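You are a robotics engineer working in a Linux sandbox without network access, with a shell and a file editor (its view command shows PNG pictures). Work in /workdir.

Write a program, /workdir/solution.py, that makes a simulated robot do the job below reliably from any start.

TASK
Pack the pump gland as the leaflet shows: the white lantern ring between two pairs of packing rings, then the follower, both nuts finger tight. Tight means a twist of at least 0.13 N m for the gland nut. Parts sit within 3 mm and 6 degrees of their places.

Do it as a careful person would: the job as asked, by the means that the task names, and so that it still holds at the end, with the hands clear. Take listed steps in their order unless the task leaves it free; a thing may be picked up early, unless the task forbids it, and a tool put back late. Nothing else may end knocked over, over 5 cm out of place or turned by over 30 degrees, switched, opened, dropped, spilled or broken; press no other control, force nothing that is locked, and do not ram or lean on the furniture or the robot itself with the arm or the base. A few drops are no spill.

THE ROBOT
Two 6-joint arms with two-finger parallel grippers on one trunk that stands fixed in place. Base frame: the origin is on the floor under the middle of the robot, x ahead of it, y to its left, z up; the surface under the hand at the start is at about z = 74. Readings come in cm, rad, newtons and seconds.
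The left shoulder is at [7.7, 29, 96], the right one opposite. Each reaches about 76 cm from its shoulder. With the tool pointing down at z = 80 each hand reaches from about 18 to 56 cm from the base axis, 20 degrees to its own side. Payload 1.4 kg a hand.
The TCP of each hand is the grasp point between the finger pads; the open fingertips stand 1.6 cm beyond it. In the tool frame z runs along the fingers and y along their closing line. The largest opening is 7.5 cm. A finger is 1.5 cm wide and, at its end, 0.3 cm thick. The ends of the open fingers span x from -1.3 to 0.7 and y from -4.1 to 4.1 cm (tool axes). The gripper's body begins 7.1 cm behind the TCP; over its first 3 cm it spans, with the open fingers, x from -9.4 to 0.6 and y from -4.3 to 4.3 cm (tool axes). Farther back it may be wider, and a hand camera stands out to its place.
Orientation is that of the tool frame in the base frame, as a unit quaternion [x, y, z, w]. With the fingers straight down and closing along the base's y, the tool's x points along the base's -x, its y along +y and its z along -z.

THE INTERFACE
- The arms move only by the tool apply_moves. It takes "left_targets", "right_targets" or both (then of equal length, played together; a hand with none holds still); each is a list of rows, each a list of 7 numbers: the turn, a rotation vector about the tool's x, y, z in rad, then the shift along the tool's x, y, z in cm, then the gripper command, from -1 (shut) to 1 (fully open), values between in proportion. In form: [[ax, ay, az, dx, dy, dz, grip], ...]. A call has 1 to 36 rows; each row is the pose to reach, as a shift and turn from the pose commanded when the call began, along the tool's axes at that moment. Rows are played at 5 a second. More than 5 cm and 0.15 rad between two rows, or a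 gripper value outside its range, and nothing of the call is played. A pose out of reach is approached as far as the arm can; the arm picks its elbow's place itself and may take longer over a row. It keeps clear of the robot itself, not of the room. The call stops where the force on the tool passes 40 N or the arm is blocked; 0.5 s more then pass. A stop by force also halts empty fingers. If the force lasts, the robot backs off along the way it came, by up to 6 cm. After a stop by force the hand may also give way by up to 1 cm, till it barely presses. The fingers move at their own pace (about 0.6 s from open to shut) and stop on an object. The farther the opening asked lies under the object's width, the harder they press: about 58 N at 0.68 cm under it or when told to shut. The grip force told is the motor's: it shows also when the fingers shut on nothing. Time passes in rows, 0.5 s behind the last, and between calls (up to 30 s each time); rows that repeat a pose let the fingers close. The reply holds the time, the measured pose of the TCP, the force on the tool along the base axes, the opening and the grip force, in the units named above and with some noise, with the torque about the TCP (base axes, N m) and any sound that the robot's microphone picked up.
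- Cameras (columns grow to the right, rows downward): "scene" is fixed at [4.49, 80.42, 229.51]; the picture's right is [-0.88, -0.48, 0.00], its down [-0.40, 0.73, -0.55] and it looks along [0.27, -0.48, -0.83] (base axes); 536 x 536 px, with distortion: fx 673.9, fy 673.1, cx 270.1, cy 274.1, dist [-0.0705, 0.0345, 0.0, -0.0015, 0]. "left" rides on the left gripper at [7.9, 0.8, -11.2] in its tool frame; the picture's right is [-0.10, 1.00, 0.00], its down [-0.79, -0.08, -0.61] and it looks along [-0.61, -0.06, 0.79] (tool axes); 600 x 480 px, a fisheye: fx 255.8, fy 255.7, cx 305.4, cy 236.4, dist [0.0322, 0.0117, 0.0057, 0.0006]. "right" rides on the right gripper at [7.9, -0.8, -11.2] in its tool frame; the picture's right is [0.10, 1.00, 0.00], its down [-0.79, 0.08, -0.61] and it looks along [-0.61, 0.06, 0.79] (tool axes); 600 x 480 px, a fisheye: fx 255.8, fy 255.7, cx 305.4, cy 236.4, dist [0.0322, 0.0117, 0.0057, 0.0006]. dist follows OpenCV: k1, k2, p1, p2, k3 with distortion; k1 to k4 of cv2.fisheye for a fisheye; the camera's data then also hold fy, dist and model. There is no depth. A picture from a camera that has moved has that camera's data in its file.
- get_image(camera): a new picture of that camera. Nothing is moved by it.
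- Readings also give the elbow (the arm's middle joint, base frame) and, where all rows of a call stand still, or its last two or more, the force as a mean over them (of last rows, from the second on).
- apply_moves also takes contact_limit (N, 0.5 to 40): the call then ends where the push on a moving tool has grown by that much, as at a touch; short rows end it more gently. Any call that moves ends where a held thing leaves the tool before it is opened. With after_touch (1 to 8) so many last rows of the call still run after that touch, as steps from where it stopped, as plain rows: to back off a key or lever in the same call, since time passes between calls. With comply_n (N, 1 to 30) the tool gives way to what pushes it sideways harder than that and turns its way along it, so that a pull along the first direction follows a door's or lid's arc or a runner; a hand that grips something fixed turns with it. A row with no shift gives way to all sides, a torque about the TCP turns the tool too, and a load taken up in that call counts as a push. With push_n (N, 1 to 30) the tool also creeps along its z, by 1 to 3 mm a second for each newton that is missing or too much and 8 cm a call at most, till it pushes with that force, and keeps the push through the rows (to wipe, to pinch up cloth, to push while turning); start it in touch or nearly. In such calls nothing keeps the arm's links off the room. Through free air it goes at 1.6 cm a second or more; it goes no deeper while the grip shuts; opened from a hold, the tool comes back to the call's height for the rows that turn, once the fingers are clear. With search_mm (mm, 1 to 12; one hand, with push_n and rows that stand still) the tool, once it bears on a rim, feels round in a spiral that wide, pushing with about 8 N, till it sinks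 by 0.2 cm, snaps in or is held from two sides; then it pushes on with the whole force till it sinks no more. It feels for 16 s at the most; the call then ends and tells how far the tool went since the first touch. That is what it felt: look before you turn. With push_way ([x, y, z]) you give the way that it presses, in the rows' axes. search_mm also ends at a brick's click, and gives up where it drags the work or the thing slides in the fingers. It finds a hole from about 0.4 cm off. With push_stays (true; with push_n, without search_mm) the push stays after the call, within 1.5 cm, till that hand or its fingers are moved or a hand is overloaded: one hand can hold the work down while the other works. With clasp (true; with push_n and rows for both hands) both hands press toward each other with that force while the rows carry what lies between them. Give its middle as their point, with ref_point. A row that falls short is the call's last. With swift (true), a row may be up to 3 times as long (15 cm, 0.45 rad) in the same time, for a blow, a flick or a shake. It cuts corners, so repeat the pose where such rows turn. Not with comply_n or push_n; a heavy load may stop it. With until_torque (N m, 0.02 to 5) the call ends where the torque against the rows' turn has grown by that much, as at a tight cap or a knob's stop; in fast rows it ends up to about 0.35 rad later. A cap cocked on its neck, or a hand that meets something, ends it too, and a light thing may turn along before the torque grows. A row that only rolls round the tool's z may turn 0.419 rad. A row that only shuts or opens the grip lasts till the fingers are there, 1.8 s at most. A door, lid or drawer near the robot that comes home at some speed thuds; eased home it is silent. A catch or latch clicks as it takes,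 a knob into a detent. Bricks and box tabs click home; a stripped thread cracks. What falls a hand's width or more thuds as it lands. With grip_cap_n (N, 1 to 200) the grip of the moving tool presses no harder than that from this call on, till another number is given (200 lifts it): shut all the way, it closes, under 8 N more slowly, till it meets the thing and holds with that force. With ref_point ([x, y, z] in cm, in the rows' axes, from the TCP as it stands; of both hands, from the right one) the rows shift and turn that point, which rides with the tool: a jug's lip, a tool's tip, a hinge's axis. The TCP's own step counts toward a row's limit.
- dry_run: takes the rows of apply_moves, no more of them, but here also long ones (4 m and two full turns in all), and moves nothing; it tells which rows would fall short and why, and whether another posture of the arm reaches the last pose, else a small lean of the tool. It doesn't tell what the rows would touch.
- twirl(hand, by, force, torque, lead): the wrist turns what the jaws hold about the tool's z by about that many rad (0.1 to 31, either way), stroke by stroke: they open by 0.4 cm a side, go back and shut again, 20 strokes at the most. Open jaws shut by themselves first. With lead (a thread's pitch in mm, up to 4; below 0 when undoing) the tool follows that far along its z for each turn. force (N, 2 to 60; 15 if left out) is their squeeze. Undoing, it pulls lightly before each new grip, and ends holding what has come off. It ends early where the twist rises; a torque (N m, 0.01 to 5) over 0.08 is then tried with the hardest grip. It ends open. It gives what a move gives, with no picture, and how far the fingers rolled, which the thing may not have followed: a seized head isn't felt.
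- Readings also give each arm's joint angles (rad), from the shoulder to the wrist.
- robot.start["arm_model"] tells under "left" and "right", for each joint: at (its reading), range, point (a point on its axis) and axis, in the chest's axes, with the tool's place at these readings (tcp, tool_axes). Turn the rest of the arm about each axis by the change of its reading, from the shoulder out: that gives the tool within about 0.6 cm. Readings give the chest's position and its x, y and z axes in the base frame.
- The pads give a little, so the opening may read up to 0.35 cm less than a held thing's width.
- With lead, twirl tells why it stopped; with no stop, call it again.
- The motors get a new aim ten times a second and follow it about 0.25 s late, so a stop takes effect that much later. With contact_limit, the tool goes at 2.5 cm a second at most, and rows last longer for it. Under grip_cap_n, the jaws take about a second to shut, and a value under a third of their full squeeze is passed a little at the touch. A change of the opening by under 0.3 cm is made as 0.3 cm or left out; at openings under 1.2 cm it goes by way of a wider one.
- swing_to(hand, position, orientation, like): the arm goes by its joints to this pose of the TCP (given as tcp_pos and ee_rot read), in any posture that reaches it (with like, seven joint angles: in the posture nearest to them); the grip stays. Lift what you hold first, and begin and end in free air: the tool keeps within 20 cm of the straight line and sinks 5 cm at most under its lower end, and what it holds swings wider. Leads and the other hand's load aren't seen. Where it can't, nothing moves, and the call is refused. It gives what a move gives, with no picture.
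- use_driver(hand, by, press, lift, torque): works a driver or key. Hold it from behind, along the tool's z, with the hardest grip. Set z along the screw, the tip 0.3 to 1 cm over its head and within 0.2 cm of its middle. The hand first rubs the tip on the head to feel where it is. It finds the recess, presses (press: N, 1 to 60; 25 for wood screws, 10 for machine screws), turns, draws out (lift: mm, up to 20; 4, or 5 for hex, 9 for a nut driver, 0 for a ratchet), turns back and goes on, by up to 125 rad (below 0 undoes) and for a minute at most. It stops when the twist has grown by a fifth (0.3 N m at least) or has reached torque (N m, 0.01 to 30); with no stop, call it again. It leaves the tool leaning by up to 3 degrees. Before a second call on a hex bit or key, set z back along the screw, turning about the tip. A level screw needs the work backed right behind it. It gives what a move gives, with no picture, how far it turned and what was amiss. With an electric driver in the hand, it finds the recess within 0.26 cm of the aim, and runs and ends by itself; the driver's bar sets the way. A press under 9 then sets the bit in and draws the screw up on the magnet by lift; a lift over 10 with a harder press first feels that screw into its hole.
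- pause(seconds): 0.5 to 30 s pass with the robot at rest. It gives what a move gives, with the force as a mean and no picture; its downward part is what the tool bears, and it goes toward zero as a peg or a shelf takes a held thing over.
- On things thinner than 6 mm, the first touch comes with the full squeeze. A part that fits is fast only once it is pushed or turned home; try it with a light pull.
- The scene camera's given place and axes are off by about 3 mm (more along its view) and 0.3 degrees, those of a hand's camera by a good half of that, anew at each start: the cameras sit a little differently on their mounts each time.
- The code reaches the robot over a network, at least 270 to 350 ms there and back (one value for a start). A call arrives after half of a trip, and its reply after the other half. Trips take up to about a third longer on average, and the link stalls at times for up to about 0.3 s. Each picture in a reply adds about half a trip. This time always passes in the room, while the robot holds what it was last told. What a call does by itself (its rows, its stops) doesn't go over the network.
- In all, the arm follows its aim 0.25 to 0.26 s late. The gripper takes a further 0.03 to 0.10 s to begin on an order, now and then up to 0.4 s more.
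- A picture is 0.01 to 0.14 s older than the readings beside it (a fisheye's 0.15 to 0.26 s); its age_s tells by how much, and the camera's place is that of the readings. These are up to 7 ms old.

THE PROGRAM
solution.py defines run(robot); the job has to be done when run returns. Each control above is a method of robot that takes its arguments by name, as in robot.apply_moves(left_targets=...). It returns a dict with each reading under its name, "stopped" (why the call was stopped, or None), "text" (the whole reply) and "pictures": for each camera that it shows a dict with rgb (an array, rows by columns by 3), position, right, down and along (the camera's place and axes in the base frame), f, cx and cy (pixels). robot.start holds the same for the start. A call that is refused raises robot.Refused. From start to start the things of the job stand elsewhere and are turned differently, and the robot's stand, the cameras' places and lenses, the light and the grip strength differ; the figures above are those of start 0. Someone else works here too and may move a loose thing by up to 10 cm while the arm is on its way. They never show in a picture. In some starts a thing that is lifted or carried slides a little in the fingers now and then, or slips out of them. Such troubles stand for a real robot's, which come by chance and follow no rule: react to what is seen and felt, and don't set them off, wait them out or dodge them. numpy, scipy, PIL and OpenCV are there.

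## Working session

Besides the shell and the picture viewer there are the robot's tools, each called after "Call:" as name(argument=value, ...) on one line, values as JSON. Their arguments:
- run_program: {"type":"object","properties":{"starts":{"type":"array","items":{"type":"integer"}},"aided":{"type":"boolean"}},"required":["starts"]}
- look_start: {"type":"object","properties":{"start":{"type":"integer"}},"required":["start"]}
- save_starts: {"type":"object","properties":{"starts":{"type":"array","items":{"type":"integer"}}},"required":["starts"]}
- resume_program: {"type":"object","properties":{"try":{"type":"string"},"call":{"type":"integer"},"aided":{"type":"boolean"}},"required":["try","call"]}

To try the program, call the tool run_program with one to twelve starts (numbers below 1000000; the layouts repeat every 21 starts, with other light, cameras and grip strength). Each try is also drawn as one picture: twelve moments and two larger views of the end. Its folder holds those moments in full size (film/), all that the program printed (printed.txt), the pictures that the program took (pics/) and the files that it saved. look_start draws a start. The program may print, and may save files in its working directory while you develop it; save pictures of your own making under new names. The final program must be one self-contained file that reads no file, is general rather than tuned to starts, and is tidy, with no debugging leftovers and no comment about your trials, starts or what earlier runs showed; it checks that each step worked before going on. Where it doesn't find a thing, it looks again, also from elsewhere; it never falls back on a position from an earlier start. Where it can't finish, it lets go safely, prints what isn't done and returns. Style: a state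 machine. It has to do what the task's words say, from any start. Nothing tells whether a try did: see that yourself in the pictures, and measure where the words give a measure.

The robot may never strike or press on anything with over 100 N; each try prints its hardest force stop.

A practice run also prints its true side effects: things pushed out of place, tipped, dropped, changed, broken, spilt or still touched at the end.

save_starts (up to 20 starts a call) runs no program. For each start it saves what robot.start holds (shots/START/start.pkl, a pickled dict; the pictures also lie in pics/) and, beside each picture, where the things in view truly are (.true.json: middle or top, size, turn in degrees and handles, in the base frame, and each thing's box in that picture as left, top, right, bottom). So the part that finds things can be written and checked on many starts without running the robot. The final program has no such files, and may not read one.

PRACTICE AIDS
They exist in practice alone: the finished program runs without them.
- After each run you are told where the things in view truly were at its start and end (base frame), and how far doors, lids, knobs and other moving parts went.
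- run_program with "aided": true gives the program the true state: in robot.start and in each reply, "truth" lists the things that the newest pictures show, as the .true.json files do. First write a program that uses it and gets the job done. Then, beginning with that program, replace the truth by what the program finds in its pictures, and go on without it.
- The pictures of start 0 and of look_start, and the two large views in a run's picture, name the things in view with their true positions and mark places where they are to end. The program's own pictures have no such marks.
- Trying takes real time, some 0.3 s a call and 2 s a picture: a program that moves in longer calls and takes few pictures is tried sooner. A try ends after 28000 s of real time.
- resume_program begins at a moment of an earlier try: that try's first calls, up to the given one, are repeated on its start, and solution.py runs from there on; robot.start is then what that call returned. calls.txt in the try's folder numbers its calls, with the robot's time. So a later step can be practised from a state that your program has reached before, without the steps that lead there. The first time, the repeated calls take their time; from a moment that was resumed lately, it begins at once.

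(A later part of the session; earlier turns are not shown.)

```bash
cd /workdir; ls; wc -l src/*.py dev/*.py; cat mk.sh; cat dev/lg.sh; ls runs | tail -20
```

```text
__pycache__
dev
mk.sh
pics
runs
shots
solution.py
src
start0
tmp
tools_mont.py
   113 src/a_geom.py
   223 src/b_fit.py
   143 src/b_models.py
    53 src/c_kin.py
   190 src/d_hand.py
    91 src/e_see.py
   128 src/f_plan.py
   397 src/g_job.py
    27 dev/base0.py
    74 dev/bundle.py
    62 dev/geo.py
   119 dev/h2.py
    78 dev/harness.py
    31 dev/lib.py
    12 dev/mont.py
    29 dev/refine.py
    75 dev/x1.py
    61 dev/x2.py
    20 dev/x3.py
    12 dev/x4.py
    28 dev/xb.py
    19 dev/zoom.py
  1985 total
#!/bin/bash
# usage: mk.sh [extra python lines]   (dev build)
cd /workdir; cat src/*.py dev/h2.py > solution.py; for l in "$@"; do if [ -f "$l" ]; then cat "$l"; else echo "$l"; fi >> solution.py; done; python -m py_compile solution.py
#!/bin/bash
# lg.sh run pattern [n lines] [-w]
if [ "$4" = "-w" ]; then sed -n "/$2/,\$p" /workdir/runs/$1/dev.txt | head -${3:-40} | cut -c1-190; else sed -n "/$2/,\$p" /workdir/runs/$1/dev.txt | grep -v "^      want" | head -${3:-40} | sed 's/ off \[[^]]*\]//; s/ T \[[^]]*\]//'| cut -c1-170; fi
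011_start1
011_start19
011_start3
011_start6
012_start1
012_start19
012_start3
012_start6
013_start1
013_start19
013_start3
013_start6
014_start1
014_start19
014_start3
014_start6
015_start1
015_start19
015_start3
015_start6
```

```bash
cd /workdir; cat src/g_job.py
```

```text
# --------------------------------------------------------- the state machine

ORDER = [PACKING_RING, PACKING_RING, LANTERN_RING, PACKING_RING, PACKING_RING, GLAND_FOLLOWER, GLAND_NUT, GLAND_NUT]
STACK_TOP, FOLLOWER_NECK = 7.8, 1.62
GRIP_FORCE = 30
MOST_TROUBLES = 25

# Places to look from: hand, x, y, z, heading and lean in degrees.
LOOKOUTS = [("right", 42, -20, 97, 15, 20), ("left", 42, 10, 97, -15, 20),
            ("right", 30, -28, 97, 0, 5), ("left", 30, 10, 97, -15, 5),
            ("right", 52, -30, 95, 35, 25), ("left", 52, 12, 95, -40, 25),
            ("right", 44, -42, 97, -15, 20), ("left", 44, 32, 97, 10, 20)]


class Job:
    """Each state is a method that does one step, checks it, and gives the next state."""

    def __init__(self, robot):
        self.hands = [Hand(robot, "right"), Hand(robot, "left")]
        self.bench = Bench()
        self.done = self.troubles = self.setbacks = self.lookouts = 0
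        self.plan = self.held = None

    @property
    def hand(self):
        return self.hands[0]

    @property
    def kind(self):
        return ORDER[self.done]

    @property
    def seat(self):
        """Where the next part goes on: the top of the shaft or of a stud."""
        if self.kind is GLAND_NUT:
            return self.bench.pump @ frame((0, STUD_Y * (1 if self.done == 6 else -1), STUD_TOP))
        return self.bench.pump @ frame(SHAFT_TOP * UP)

    # Moving and looking.

    def use(self, hand):
        """Makes a hand the working one, with the other out of its way."""
        if hand is not self.hand:
            self.park(self.hand)
            self.hands.reverse()

    def park(self, hand):
        side = np.sign(hand.shoulder[1])
        self.travel(hand, hand_pose((27, 40 * side, 101), 0.35 * side, 0.1))

    def rise(self, hand):
        """Straight up to the travel height."""
        start = hand.pose
        lift = (raised(start) - start)[:3, 3]
        if lift[2] > 1.5:
            hand.follow([hand.chain.solve(shifted(start, share * lift), hand.angles)[0] for share in (0.2, 0.5, 1)])

    def travel(self, hand, goal, opening=None):
        """Up, and across to the goal with the fingers at an opening."""
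        self.rise(hand)
        hand.wanted = opening or hand.wanted
        solve, path = hand.chain.solve, []
        end = solve(raised(goal))[0]
        for angles in np.linspace(hand.angles, end, 5)[1:]:
            path.append(solve(raised(hand.chain.forward(angles)[0]), angles)[0])
        hand.follow(path + [solve(goal, end)[0]])

    def look(self, doubt=0.006, span=9):
        """A picture from the working hand; the pump in it tells where that hand truly is."""
        hand, pump = self.hand, self.bench.pump
        view = hand.picture()
        view.screens = [(part.kind.shape, part.pose) for part in self.bench.parts]
        if self.held is not None:
            view.screens.append((self.kind.shape, hand.pose @ self.held))
        fit = fit_thing(view, PUMP, pump, hand.doubt_about(pump, doubt), span, view.screens)
        view.anchored = fit.share > 0.55 and fit.count > 40
        if view.anchored:
            hand.believe(pump @ inverse(fit.pose) @ hand.pose)
            view.eye = hand.pose @ hand.mount
        return view

    def see_part(self, view, guess, doubt, span=6):
        """The pose of the part in work, near a guess; it looks wider if it isn't right there."""
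        if self.kind is not PACKING_RING:
            view.blocked = view.unlit
        screens = [(PUMP, self.bench.pump)]
        fit = fit_thing(view, self.kind.shape, guess, doubt, span, screens)
        if fit.share < 0.62:
            wider = fit_thing(view, self.kind.shape, guess, doubt * 9 if np.ndim(doubt) == 2 else np.multiply(doubt, 3), 17, screens)
            fit = wider if wider.share > fit.share + 0.1 else fit
        if fit.share < 0.5 or fit.count < 30:
            raise Trouble(f"the {self.kind.name} isn't where it should be")
        return fit.pose

    @property
    def holding(self):
        return self.held is not None and self.hand.opening > 0.8 * self.kind.width

    def see_held(self):
        """The pose of the part in the fingers, in which it may have slid."""
        if not self.holding:
            raise Trouble(f"the {self.kind.name} has left the fingers")
        view = self.look()
        axes = np.kron(np.eye(2), self.held[:3, :3].T) * [0.12, 0.04, 0.12, 0.02, 0.05, 0.02]
        pose = self.see_part(view, self.hand.pose @ self.held, axes @ axes.T)
        self.held = inverse(self.hand.pose) @ pose
        return pose

    def tool_for(self, foot, heading=None):
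        """The tool's pose that has the held part upright with its foot at a point; with no heading, over its seat."""
        tool = hand_pose((0, 0, 0), self.plan.seat_heading if heading is None else heading, self.plan.lean)
        part = tool @ self.held
        turn = np.cross(part[:3, 2], UP)
        if self.kind is GLAND_FOLLOWER and heading is None:
            turn[2] = wrap(yaw_of(self.bench.pump) - yaw_of(part), np.pi)
        tool = frame(turn=turn) @ tool
        return shifted(tool, foot - (tool @ self.held)[:3, 3])

    def on_axis(self, height):
        """The point at a height over the bench on the shaft's or the stud's axis."""
        return self.seat[:3, 3] * (1, 1, 0) + (TABLE + height) * UP

    def lower_to(self, height):
        self.hand.move(self.tool_for(self.on_axis(height)), pace=0.2, free=False)

    def let_go(self):
        self.hand.open_to(min(FULL_OPENING, self.hand.opening + 1.5))
        self.held = None

    def next_part(self):
        self.done += 1
        self.lookouts = self.setbacks = 0
        return self.choose

    # States.

    def begin(self):
        for hand in self.hands:
            hand.calibrate(View(hand.robot.start["pictures"][hand.name]))
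        self.park(self.hands[1])
        return self.locate_pump

    def go_to_lookout(self):
        name, x, y, z, heading, lean = LOOKOUTS[self.lookouts % len(LOOKOUTS)]
        self.lookouts += 1
        self.use(next(hand for hand in self.hands if hand.name == name))
        self.travel(self.hand, hand_pose((x, y, z), *np.radians([heading, lean])), FULL_OPENING)

    def locate_pump(self):
        sightings = {}
        while len(sightings) < 2:
            if self.lookouts >= 2 * len(LOOKOUTS):
                return self.give_up
            self.go_to_lookout()
            view = self.hand.picture()
            found = find_pump(view, self.hand)
            if found:
                sightings[self.hand] = view, self.hand.angles, *found
        first, second = (sighting[2] for sighting in sightings.values())
        self.bench.pump = first @ frame((inverse(first) @ second)[:3, 3] / 2,
                                        wrap(yaw_of(second) - yaw_of(first), np.pi) / 2 * UP)
        for hand, (view, angles, _, seen) in sightings.items():
            seen = seen @ frame(turn=np.pi * UP * (seen[:3, 0] @ first[:3, 0] < 0))
            view.eye, view.anchored = self.bench.pump @ inverse(seen) @ view.eye, True
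            hand.believe(view.eye @ inverse(hand.mount), angles)
            self.bench.take_stock(view)
        self.lookouts = 0
        return self.choose

    def search(self):
        if self.lookouts >= 2 * len(LOOKOUTS):
            return self.give_up
        self.go_to_lookout()
        self.bench.take_stock(self.look(0.012, 14))
        return self.choose

    def choose(self):
        if self.done == len(ORDER):
            return self.finish
        self.plan = self.bench.plan(self.hands, [part for part in self.bench.parts if part.kind is self.kind], self.seat)
        return self.approach if self.plan else self.search

    def approach(self):
        plan = self.plan
        self.use(plan.hand)
        self.travel(self.hand, raised(grip_pose(self.kind, plan.part.pose[:3, 3], plan.heading, plan.lean)), plan.opening)
        found = self.bench.take_stock(self.look(0.012, 14))
        self.bench.forget(plan.part)
        same = [part for part in found if part.kind is self.kind and part.distance(plan.part) < 3]
        self.plan = self.bench.plan([self.hand], same, self.seat)
        return self.descend if self.plan else self.choose

    def descend(self):
        hand, plan, part = self.hand, self.plan, self.plan.part
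        heading = plan.heading - yaw_of(part.pose)

        def goal(rise=0.0):
            return grip_pose(self.kind, part.pose[:3, 3] + rise * UP, yaw_of(part.pose) + heading, plan.lean)

        self.travel(hand, raised(goal()), plan.opening)
        hand.move(goal(6), goal(3))
        part.pose = self.see_part(self.look(), part.pose, [0.6, 0.6, 0.25, 0.015, 0.015, 0.15], 12)
        hand.move(goal(0.35), pace=0.25)
        for _ in range(4):
            part.pose = self.see_part(self.look(), part.pose, [0.3, 0.3, 0.15, 0.01, 0.01, 0.1])
            error = goal()[:3, 3] - hand.pose[:3, 3]
            if np.linalg.norm(error[:2]) < 0.25 and -0.2 * min(self.kind.height, 1.5) < error[2] < 0.2:
                return self.grasp
            hand.home_in(hand.pose[:3, 3], error)
        raise Trouble(f"the fingers don't get round the {self.kind.name}")

    def grasp(self):
        hand, part = self.hand, self.plan.part
        self.bench.forget(part)
        turn = turn_in_grip(self.kind, self.plan.heading - yaw_of(part.pose))
        hand.open_to(0, grip_cap_n=GRIP_FORCE)
        if not 0.9 < hand.opening / self.kind.width < 1.25:
            raise Trouble(f"the fingers missed the {self.kind.name}")
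        self.held = inverse(hand.pose) @ part.pose @ frame(turn=turn * UP)
        self.held[1, 3] = 0
        pose = self.see_part(self.look(), hand.pose @ self.held, [0.15, 0.15, 0.1, 0.02, 0.02, 0.15])
        self.held = inverse(hand.pose) @ pose
        return self.set_down if self.plan.seat_heading is None else self.align

    def set_down(self):
        hand = self.hand
        for spot in self.bench.free_spots():
            tool = self.tool_for(spot, bearing(hand, spot))
            room = np.vstack([carry(tool, hand_points(FULL_OPENING))]
                             + [carry(tool @ self.held, prism.corners) for prism in self.kind.shape])
            if self.bench.gap(room) > 1.5 and strain(hand, tool) < 1:
                break
        self.travel(hand, shifted(tool, 4 * UP))
        self.look()
        hand.move(shifted(tool, UP), shifted(tool, -0.3 * UP), pace=0.3, free=False)
        self.bench.parts.append(Part(self.kind, frame(spot, yaw_of(tool @ self.held) * UP)))
        self.let_go()
        return self.choose

    def align(self):
        """Brings the part just over the shaft or stud, where a dip will put it on."""
        hand, top = self.hand, self.seat[:3, 3]
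        near, skew_limit = (0.08, 2.5) if self.kind is GLAND_FOLLOWER else (0.08 if self.kind is GLAND_NUT else 0.11, 5)
        self.travel(hand, self.tool_for(top + 2 * UP))
        for _ in range(8):
            foot = self.see_held()[:3, 3]
            goal = self.tool_for(hand.dip_end(top, top[2] + 0.5))
            shift, turn = (goal @ self.held)[:3, 3] - foot, turn_of(goal @ inverse(hand.pose))
            aside = np.linalg.norm(hand.dip_end(foot, top[2]) - top)
            square = self.kind is not GLAND_FOLLOWER or abs(turn[2]) < 0.03
            if aside < 0.2 and foot[2] < top[2] - 0.1 or aside < near and shift[2] > -0.5 and square:
                return self.start_nut if self.kind is GLAND_NUT else self.thread_shaft
            if np.degrees(np.linalg.norm(turn[:2])) > skew_limit or aside > 0.8:
                hand.move(shifted(goal, 0.5 * UP), pace=0.3)
            else:
                hand.home_in(foot, shift, turn)
        raise Trouble(f"the {self.kind.name} can't be lined up")

    def thread_shaft(self):
        foot = (self.hand.pose @ self.held)[:3, 3]
        self.hand.dip(foot, foot[2] - self.seat[2, 3] + 1.4)
        part = self.see_held()
        if part[2, 3] > self.seat[2, 3] - 0.35 or np.linalg.norm((part - self.seat)[:2, 3]) > 0.25:
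            raise Trouble(f"the {self.kind.name} didn't go over the shaft")
        return self.thread_studs if self.kind is GLAND_FOLLOWER else self.drop_ring

    def drop_ring(self):
        self.lower_to(FLANGE_TOP + 0.3)
        self.look()
        if (self.hand.pose @ self.held)[2, 3] > TABLE + SHAFT_TOP - 1.2:
            raise Trouble(f"the {self.kind.name} sticks on the shaft")
        self.let_go()
        return self.check_ring

    def check_ring(self):
        view, pump = self.look(), self.bench.pump[:3, 3]
        way = pump - view.eye[:3, 3]
        fit = fit_thing(view, FREE_SHAFT, frame(pump, np.arctan2(way[1], way[0]) * UP), [0.04] * 3 + [0.002] * 3)
        print("      MOUTH %.2f/%d" % (fit.share, fit.count), [(t['name'][0], t['centre'][2]) for t in view.truth if 'ring' in t['name'] and t['centre'][2] > 75])
        if fit.share > 0.55:
            return self.next_part()
        self.setbacks += 1
        return self.tamp_ring if self.setbacks < 6 else self.give_up

    def tamp_ring(self):
        """Presses with both fingertips on a ring that hangs at the bore's mouth, and stirs it."""
        hand, heading = self.hand, self.plan.seat_heading

        def tool(height, aside=(0, 0, 0)):
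            return grip_pose(PACKING_RING, self.on_axis(height) + aside, heading, self.plan.lean)

        hand.move(tool(SHAFT_TOP - 0.7), pace=0.3)
        hand.open_to(3.3)
        stir = [tool(FLANGE_TOP - 0.3, 0.25 * level_way(heading + way)) for way in np.pi * np.array([0, 1, 0.5, 1.5])]
        hand.move(tool(FLANGE_TOP - 0.3), *stir, tool(FLANGE_TOP + 1.5), pace=0.2, free=False)
        hand.open_to(5.8)
        return self.check_ring

    def thread_studs(self):
        hand, touch = self.hand, STUD_TOP - FOLLOWER_NECK
        for twist in (0, 0.04, 0.06, 0.08):
            self.lower_to(touch + 0.5)
            foot = self.see_held()[:3, 3]
            turn = turn_of(self.tool_for(foot) @ inverse(hand.pose))[2]
            down = self.on_axis(touch - 1.2) - foot
            hand.nudge(foot, np.r_[0, 0, 0, 0, 0, turn], *[np.r_[down, 0, 0, turn + side * twist] for side in (0, 1, -1, 0)], free=False)
            if self.see_held()[2, 3] < TABLE + touch - 0.35:
                return self.seat_follower
        raise Trouble("the follower doesn't go over the studs")

    def seat_follower(self):
        hand = self.hand
        for press in (0.8, 1.5, 2.2, 3.0):
            self.lower_to(STACK_TOP - press)
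            foot = self.see_held()[:3, 3]
            if foot[2] < TABLE + STACK_TOP + 0.2:
                self.lower_to(foot[2] - TABLE)
                self.let_go()
                return self.next_part()
            hand.nudge(foot, *[(0, 0, -0.5) + 0.3 * level_way(way) for way in np.pi * np.array([0, 1, 0.5, 1.5])], free=False)
        raise Trouble("the follower doesn't go down on the packing")

    def stroke(self, foot, first, last, **options):
        """Swings the hand about the stud between two headings, with its fingers at a nut's foot."""
        headings = np.linspace(first, last, 2 + int(abs(last - first) / 0.25))
        self.hand.move(*[grip_pose(GLAND_NUT, foot + 0.1 * UP, heading, self.plan.lean) for heading in headings], **options)

    def start_nut(self):
        hand, seat, first = self.hand, self.seat[:3, 3], self.plan.seat_heading
        foot = (hand.pose @ self.held)[:3, 3]
        hand.dip(foot, foot[2] - seat[2] + 0.7)
        self.see_held()
        hand.move(*[self.tool_for(seat - 0.45 * UP, first - share * STROKE) for share in np.linspace(0.1, 1, 10)], free=False)
        nut = self.see_held()
        hand.nudge(nut[:3, 3], 0.8 * UP, free=False)
        nut = self.see_held()
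        if nut[2, 3] > seat[2] + 0.1:
            raise Trouble("the nut hasn't caught the thread")
        hand.nudge(nut[:3, 3], -0.1 * UP, free=False)
        self.nut, self.held, self.heading = frame((*seat[:2], seat[2] - 0.2), yaw_of(nut) * UP), None, first - STROKE
        return self.turn_nut

    def turn_nut(self):
        hand, first = self.hand, self.plan.seat_heading
        hand.wanted = 3.5
        self.stroke(self.nut[:3, 3], self.heading, first)
        self.nut = self.see_part(self.look(), self.nut, [0.03, 0.03, 0.15, 0.005, 0.005, 0.25], 0)
        self.nut = frame((*self.seat[:2, 3], self.nut[2, 3]), yaw_of(self.nut) * UP)
        goal = grip_pose(GLAND_NUT, self.nut[:3, 3] + 0.1 * UP, first, self.plan.lean)
        error = goal[:3, 3] - hand.pose[:3, 3]
        print("      ERR", error, "flat", np.degrees(wrap(yaw_of(self.nut) - first, np.pi / 3)).round(1))
        if np.linalg.norm(error) > 0.3:
            hand.nudge(hand.pose[:3, 3], error)
        if self.nut[2, 3] < TABLE + 10.55:
            return None
        hand.open_to(0)
        self.stroke(self.nut[:3, 3], first, first - STROKE, free=False)
        self.nut = frame(self.nut[:3, 3] - 0.05 * UP, (first - STROKE) * UP)
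        self.heading = first - STROKE
        return self.turn_nut

    def recover(self):
        hand = self.hand
        self.troubles += 1
        self.setbacks += 1
        if self.troubles > MOST_TROUBLES:
            return self.give_up
        if self.holding:
            return self.align if self.setbacks % 3 else self.set_down
        if self.plan:
            self.bench.forget(self.plan.part)
        self.held, hand.wanted = None, max(hand.opening, self.kind.openings[1])
        self.rise(hand)
        if self.bench.pump is None:
            return self.locate_pump
        self.bench.take_stock(self.look(0.012, 14))
        return self.choose

    def finish(self):
        return None

    def give_up(self):
        print("Not done:", ", ".join(kind.name for kind in ORDER[self.done:]))
        return None


def run(robot):
    job = Job(robot)
    state = job.begin
    while state:
        try:
            state = state()
        except (Trouble, robot.Refused) as trouble:
            print(trouble)
            state = job.recover
```

```bash
cd /workdir; cat src/a_geom.py src/b_fit.py
```

```text
from collections import namedtuple
from dataclasses import dataclass
from functools import cache
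from itertools import product

import cv2
import numpy as np
from scipy.spatial.transform import Rotation

# ------------------------------------------------------------------ geometry

UP = np.array([0.0, 0.0, 1.0])


def frame(shift=(0, 0, 0), turn=(0, 0, 0)):
    """A pose from a shift and a rotation vector."""
    pose = np.eye(4)
    pose[:3, :3] = Rotation.from_rotvec(np.array(turn, float)).as_matrix()
    pose[:3, 3] = shift
    return pose


def inverse(pose):
    return np.linalg.inv(pose)


def carry(pose, points):
    return np.asarray(points, float) @ pose[:3, :3].T + pose[:3, 3]


def turn_of(pose):
    return Rotation.from_matrix(pose[:3, :3]).as_rotvec()


def yaw_of(pose):
    return np.arctan2(pose[1, 0], pose[0, 0])


def wrap(angle, period=2 * np.pi):
    return (angle + period / 2) % period - period / 2


def unit(vectors):
    return vectors / (np.linalg.norm(vectors, axis=-1, keepdims=True) + 1e-12)


def shifted(pose, by):
    return frame(by) @ pose


def turned(pose, point, turn):
    return frame(point, turn) @ frame(-np.asarray(point)) @ pose


def level_way(heading):
    return np.array([np.cos(heading), np.sin(heading), 0.0])


def tilt_of(pose):
    return np.arccos(np.clip(pose[2, 2], -1, 1))


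class View:
    """One picture with its lens and the camera's pose as the robot reads it."""

    def __init__(self, picture):
        self.rgb = np.asarray(picture["rgb"], np.float32)
        axes = np.array([picture["right"], picture["down"], picture["along"]], float).T
        self.pose = frame(picture["position"], Rotation.from_matrix(axes).as_rotvec())
        self.focal = np.array([picture["f"], picture.get("fy", picture["f"])])
        self.centre = np.array([picture["cx"], picture["cy"]])
        self.dist = np.asarray(picture.get("dist", np.zeros(5)), float)
        self.fisheye = picture.get("model") == "fisheye"
        self.eye, self.anchored = self.pose, False
        self.unlit = np.zeros(self.rgb.shape[:2], np.uint8)
        if self.fisheye:
            black = (cv2.blur(self.rgb.max(2), (5, 5)) < 8).astype(np.uint8)
            rows, columns = np.indices(black.shape)
            black[np.hypot(columns - self.centre[0], rows - self.centre[1]) < 1.1 * self.focal[0]] = 0
            self.unlit = cv2.dilate(black, np.ones((13, 13), np.uint8))
        self.blocked = self.unlit.copy()

    def project(self, points):
        """Pixels of points given in the camera's frame."""
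        k, xy, z = self.dist, points[..., :2], points[..., 2:]
        if self.fisheye:
            r = np.linalg.norm(xy, axis=-1, keepdims=True) + 1e-9
            angle = np.minimum(np.arctan2(r, z), 1.6)
            a2 = angle ** 2
            flat = xy / r * angle * (1 + a2 * (k[0] + a2 * (k[1] + a2 * (k[2] + a2 * k[3]))))
        else:
            xy = np.clip(xy / np.maximum(z, 1e-3), -2, 2)
            r2 = (xy ** 2).sum(-1, keepdims=True)
            skew = k[[3, 2]]
            flat = xy * (1 + r2 * (k[0] + r2 * (k[1] + r2 * k[4])) + 2 * (xy @ skew)[..., None]) + r2 * skew
        return flat * self.focal + self.centre

    def sees(self, pixels):
        height, width = self.blocked.shape
        x, y = np.rint(pixels[..., 0]).astype(int), np.rint(pixels[..., 1]).astype(int)
        inside = (x > 2) & (y > 2) & (x < width - 3) & (y < height - 3)
        return inside & (self.blocked[y.clip(0, height - 1), x.clip(0, width - 1)] == 0)

    def sample(self, pixels):
        pixels = pixels.astype(np.float32)
        return cv2.remap(self.rgb, pixels[..., 0], pixels[..., 1], cv2.INTER_CUBIC,
                         borderMode=cv2.BORDER_REPLICATE)

    def cover(self, mask, points):
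        """Marks the outline of some points (camera frame) in a mask."""
        outline = cv2.convexHull(np.rint(self.project(points)).astype(np.int32))
        cv2.fillConvexPoly(mask, outline, 1)
        cv2.polylines(mask, [outline], True, 1, 3)


# ------------------------------------------------- shapes and outline fitting

# Colour mixes that are higher inside an outline than outside it.
BLUE = (-0.5, -0.5, 1.0)
NOT_GREEN = (0.8, -1.0, 0.2)
WARM = (1.0, -0.5, -0.5)
DARK = (-0.2, -0.2, -0.2)
LIGHT = (0.2, 0.2, 0.2)
ANY = (0.0, 0.0, 0.0)

Fit = namedtuple("Fit", "pose share count")


class Prism:
    """The hull of some discs (x, y, radius) between two heights, with rounded rims.

    outline, crease and hole are the colour mixes of its silhouette, of its near upper rim and
    of its holes; None leaves that edge out of the fit. Of a see_through hole only the gap shows.
    """

    def __init__(self, discs, bottom, top, outline=None, crease=None, holes=(), hole=None,
                 see_through=False, rounding=0.0, foot=True, step=0.3):
        self.discs = np.array(discs, float)
        self.bottom, self.top, self.rounding, self.foot = bottom, top, rounding, foot
        self.outline, self.crease, self.holes, self.hole = outline, crease, holes, hole
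        self.see_through, self.step = see_through, step
        angles = np.linspace(0, 2 * np.pi, 721) + 1e-4
        self.directions = np.c_[np.cos(angles), np.sin(angles)]
        self.support = self.farthest(self.directions)
        self.rim, self.normals = self.spread(self.support)
        self.corners = np.array([(x, y, z) for x, y in self.support[:-1:20] for z in (bottom, top)])
        self.walls = self.directions[:-1:20]
        self.offsets = (self.support[:-1:20] * self.walls).sum(1) - 0.3 * rounding

    def farthest(self, directions):
        best = self.discs[np.argmax(directions @ self.discs[:, :2].T + self.discs[:, 2], 1)]
        return best[:, :2] + best[:, 2:] * directions

    def spread(self, loop):
        """Evenly spaced points of a closed loop, with their outward normals."""
        along = np.r_[0, np.cumsum(np.linalg.norm(np.diff(loop, axis=0), axis=1))]
        count = max(12, int(along[-1] / self.step))
        marks = (np.arange(count) + 0.5) * along[-1] / count
        points = np.c_[np.interp(marks, along, loop[:, 0]), np.interp(marks, along, loop[:, 1])]
        piece = np.searchsorted(along, marks)
        way = unit(loop[piece] - loop[piece - 1])
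        return points, np.c_[way[:, 1], -way[:, 0]]

    def grazing(self, rim, normals, eye):
        """Where sight lines graze the wall, and whether the wall faces the eye there."""
        facing = ((eye[:2] - rim) * normals).sum(1)
        front = facing > 0
        height = np.where(front, self.bottom + self.rounding, self.top - self.rounding)
        out = unit(np.c_[normals * np.maximum(eye[2] - height, 0.1)[:, None], -facing])
        return np.c_[rim - self.rounding * normals, height] + self.rounding * out, out, front

    def edges(self, eye):
        """(points, tangents, outward directions, colour mix) of each edge seen from the eye."""
        def level(points, normals, out, keep, mix):
            tangents = np.c_[-normals[:, 1], normals[:, 0], np.zeros(len(normals))]
            return points[keep], tangents[keep], out[keep], mix

        def near_rim(rim, normals, front, mix):
            points = np.c_[rim - 0.3 * self.rounding * normals, np.full(len(rim), self.top - 0.3 * self.rounding)]
            return level(points, normals, np.c_[normals, -np.ones(len(rim))], front, mix)

        found = []
        points, out, front = self.grazing(self.rim, self.normals, eye)
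        if self.outline:
            found.append(level(points, self.normals, out, ~front | self.foot, self.outline))
            heights = np.arange(self.bottom + self.rounding + 0.1, self.top - self.rounding, self.step)
            facing = ((eye[:2] - self.support) * self.directions).sum(1) > 0
            for i in np.flatnonzero(facing[1:] != facing[:-1]):
                ones = np.ones((len(heights), 1))
                found.append((np.c_[ones * self.support[i], heights], ones * UP,
                              ones * np.r_[self.directions[i], 0], self.outline))
        if self.crease:
            found.append(near_rim(self.rim, self.normals, front, self.crease))
        for x, y, radius in self.holes if self.hole else ():
            rim, normals = self.spread((x, y) + radius * self.directions)
            points, out, front = self.grazing(rim, -normals, eye)
            if not self.see_through:
                found.append(near_rim(rim, -normals, front, self.hole))
                found.append(level(points, -normals, out, ~front, self.hole))
                continue
            for height, keep in ((self.top - 0.5 * self.rounding, front), (self.bottom + 0.5 * self.rounding, ~front)):
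                share = (height - points[:, 2:]) / (eye[2] - points[:, 2:])
                mouth = points[:, :2] + share * (eye[:2] - points[:, :2])
                keep = keep & (np.linalg.norm(mouth - (x, y), axis=1) < radius)
                found.append(level(points, -normals, out, keep, self.hole))
        return found

    def hides(self, points, eye, margin):
        """Whether the sight lines from the points to the eye pass through the prism."""
        planes = np.r_[np.c_[self.walls, np.zeros(len(self.walls))], [UP, -UP]]
        room = np.r_[self.offsets, self.top, -self.bottom] + margin - points @ planes.T
        rate = (eye - points) @ planes.T
        share = room / np.where(np.abs(rate) < 1e-9, 1e-9, rate)
        enter = np.where(rate < 0, share, 0).max(1)
        leave = np.where(rate >= 0, share, 1).min(1)
        return np.maximum(enter, 0.02) < leave

    def gap(self, points):
        """About how near the points come to the prism or to the space under it."""
        aside = (points[:, :2] @ self.walls.T - self.offsets).max(1)
        return np.maximum(aside, points[:, 2] - self.top).min()


def visible_edges(view, shape, pose, screens=()):
    """The edge points of a shape at a pose (camera frame) that nothing hides."""
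    eye = inverse(pose)[:3, 3]
    parts = [(p, t, o, np.tile(mix, (len(p), 1)), np.full(len(p), i))
             for i, prism in enumerate(shape) for p, t, o, mix in prism.edges(eye)]
    points, tangents, outs, mixes, owner = (np.concatenate(column) for column in zip(*parts))
    pixels = view.project(carry(pose, points))
    keep = view.sees(pixels)
    for i, prism in enumerate(shape):
        keep &= (owner == i) | ~prism.hides(points, eye, 0.03)
    for other, other_pose in screens:
        relative = inverse(other_pose) @ pose
        for prism in other:
            keep &= ~prism.hides(carry(relative, points), carry(relative, eye), 0.15)
    along = unit(view.project(carry(pose, points + 0.02 * tangents)) - pixels)
    across = np.c_[along[:, 1], -along[:, 0]]
    outward = view.project(carry(pose, points + 0.02 * outs)) - pixels
    across *= np.sign((across * outward).sum(1))[:, None]
    return points[keep], pixels[keep], across[keep], mixes[keep]


def edge_strength(view, pixels, across, mixes, reach):
    """How strongly the picture steps at each half pixel across the edge points."""
    offsets = np.arange(-reach - 1, reach + 1.1, 0.5)
    line = pixels[:, None] + offsets[:, None] * across[:, None]
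    aside = 0.8 * across[:, None, ::-1] * (1, -1)
    colours = (view.sample(line - aside) + view.sample(line) + view.sample(line + aside)) / 3
    steps = colours[:, :-4] - colours[:, 4:]
    strength = np.where(mixes.any(1)[:, None], (steps * mixes[:, None]).sum(2), 0.3 * np.linalg.norm(steps, axis=2))
    return offsets[2:-2], np.maximum(strength, 0) * view.sees(line[:, 2:-2])


def match_edges(view, pixels, across, mixes, reach):
    """The picture's edge near each point: its offset in pixels and a weight."""
    offsets, strength = edge_strength(view, pixels, across, mixes, reach)
    middle = strength[:, 1:-1]
    peaks = (middle >= strength[:, :-2]) & (middle > strength[:, 2:])
    merit = peaks * np.sqrt(middle) * np.exp(-0.5 * (offsets[1:-1] / (0.8 * reach)) ** 2)
    rows, best = np.arange(len(pixels)), merit.argmax(1) + 1
    before, at, after = (strength[rows, best + i] for i in (-1, 0, 1))
    fine = np.clip(0.5 * (before - after) / np.minimum(before - 2 * at + after, -1e-6), -1, 1)
    return offsets[best] + 0.5 * fine, (merit.max(1) > 0) * np.clip((at - 2.5) / 8, 0, 1)


def edge_slopes(view, pose, points, across):
    """Pixels across each edge for a small shift and turn of the shape in its own frame."""
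    base = view.project(carry(pose, points))
    slope = np.stack([((view.project(carry(pose, points + 1e-3 * axis)) - base) * across).sum(1)
                      for axis in np.eye(3)], 1) / 1e-3
    return np.c_[slope, np.cross(points, slope)]


def fit_shape(view, shape, guess, doubt, reaches=(6, 4, 3, 2, 2), screens=(), start=None):
    """Fits a shape's edges to the picture; poses are in the camera's frame.

    doubt holds the guess's standard errors (shifts in cm, then turns in rad, in the shape's
    frame), or their covariance.
    Gives the pose and the share of the visible edge points that the picture bears out.
    """
    pose = guess if start is None else start
    prior = np.linalg.inv(doubt if np.ndim(doubt) == 2 else np.diag(np.square(doubt)))
    for reach in reaches:
        points, pixels, across, mixes = visible_edges(view, shape, pose, screens)
        if len(points) < 8:
            return guess, 0.0
        offsets, weights = match_edges(view, pixels, across, mixes, reach)
        slopes = edge_slopes(view, pose, points, across)
        drift = inverse(guess) @ pose
        drift = np.r_[drift[:3, 3], turn_of(drift)]
        step = np.zeros(6)
        for scale in (0.6 * reach, 0.4 * reach, 0.25 * reach, 0.2 * reach):
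            trust = weights / (1 + ((offsets - slopes @ step) / scale) ** 2) / max(1.0, 0.4 * reach) ** 2
            step = np.linalg.solve(slopes.T @ (trust[:, None] * slopes) + prior,
                                   slopes.T @ (trust * offsets) - prior @ drift)
        pose = pose @ frame(step[:3], step[3:])
    return pose, float(np.mean((weights > 0.2) & (np.abs(offsets - slopes @ step) < 0.9)))


def search_shape(view, shape, guess, span, screens=()):
    """The guess, moved across the picture by up to span pixels to where the edges fit best."""
    _, pixels, across, mixes = visible_edges(view, shape, guess, screens)
    if len(pixels) < 8:
        return guess
    offsets, strength = edge_strength(view, pixels, across, mixes, int(1.5 * span) + 1)
    strength = cv2.blur(np.sqrt(np.minimum(strength, 30)), (5, 1))
    moves = np.mgrid[-span:span + 1, -span:span + 1].reshape(2, -1).T
    moves = moves[np.linalg.norm(moves, axis=1) <= span]
    columns = np.rint(2 * (moves @ across.T - offsets[0])).astype(int)
    move = moves[strength[np.arange(len(pixels)), columns].mean(1).argmax()]
    middle = guess[:3, 3]
    slopes = (view.project(middle + 1e-3 * np.eye(3)) - view.project(middle)).T / 1e-3
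    shift = np.linalg.pinv(slopes) @ move
    return frame(turn=np.cross(middle, shift) / (middle @ middle)) @ guess


class Wire:
    """Fixed edges, each a polyline with the direction that points out of the body."""

    def __init__(self, lines, mix, step):
        self.found = []
        for corners, out in lines:
            corners = np.array(corners, float)
            for a, b in zip(corners, corners[1:]):
                count = max(2, int(np.linalg.norm(b - a) / step))
                share = (np.arange(count)[:, None] + 0.5) / count
                self.found.append((a + share * (b - a), np.tile(unit(b - a), (count, 1)),
                                   np.tile(out, (count, 1)), mix))

    def edges(self, eye):
        return self.found

    def hides(self, points, eye, margin):
        return np.zeros(len(points), bool)
```

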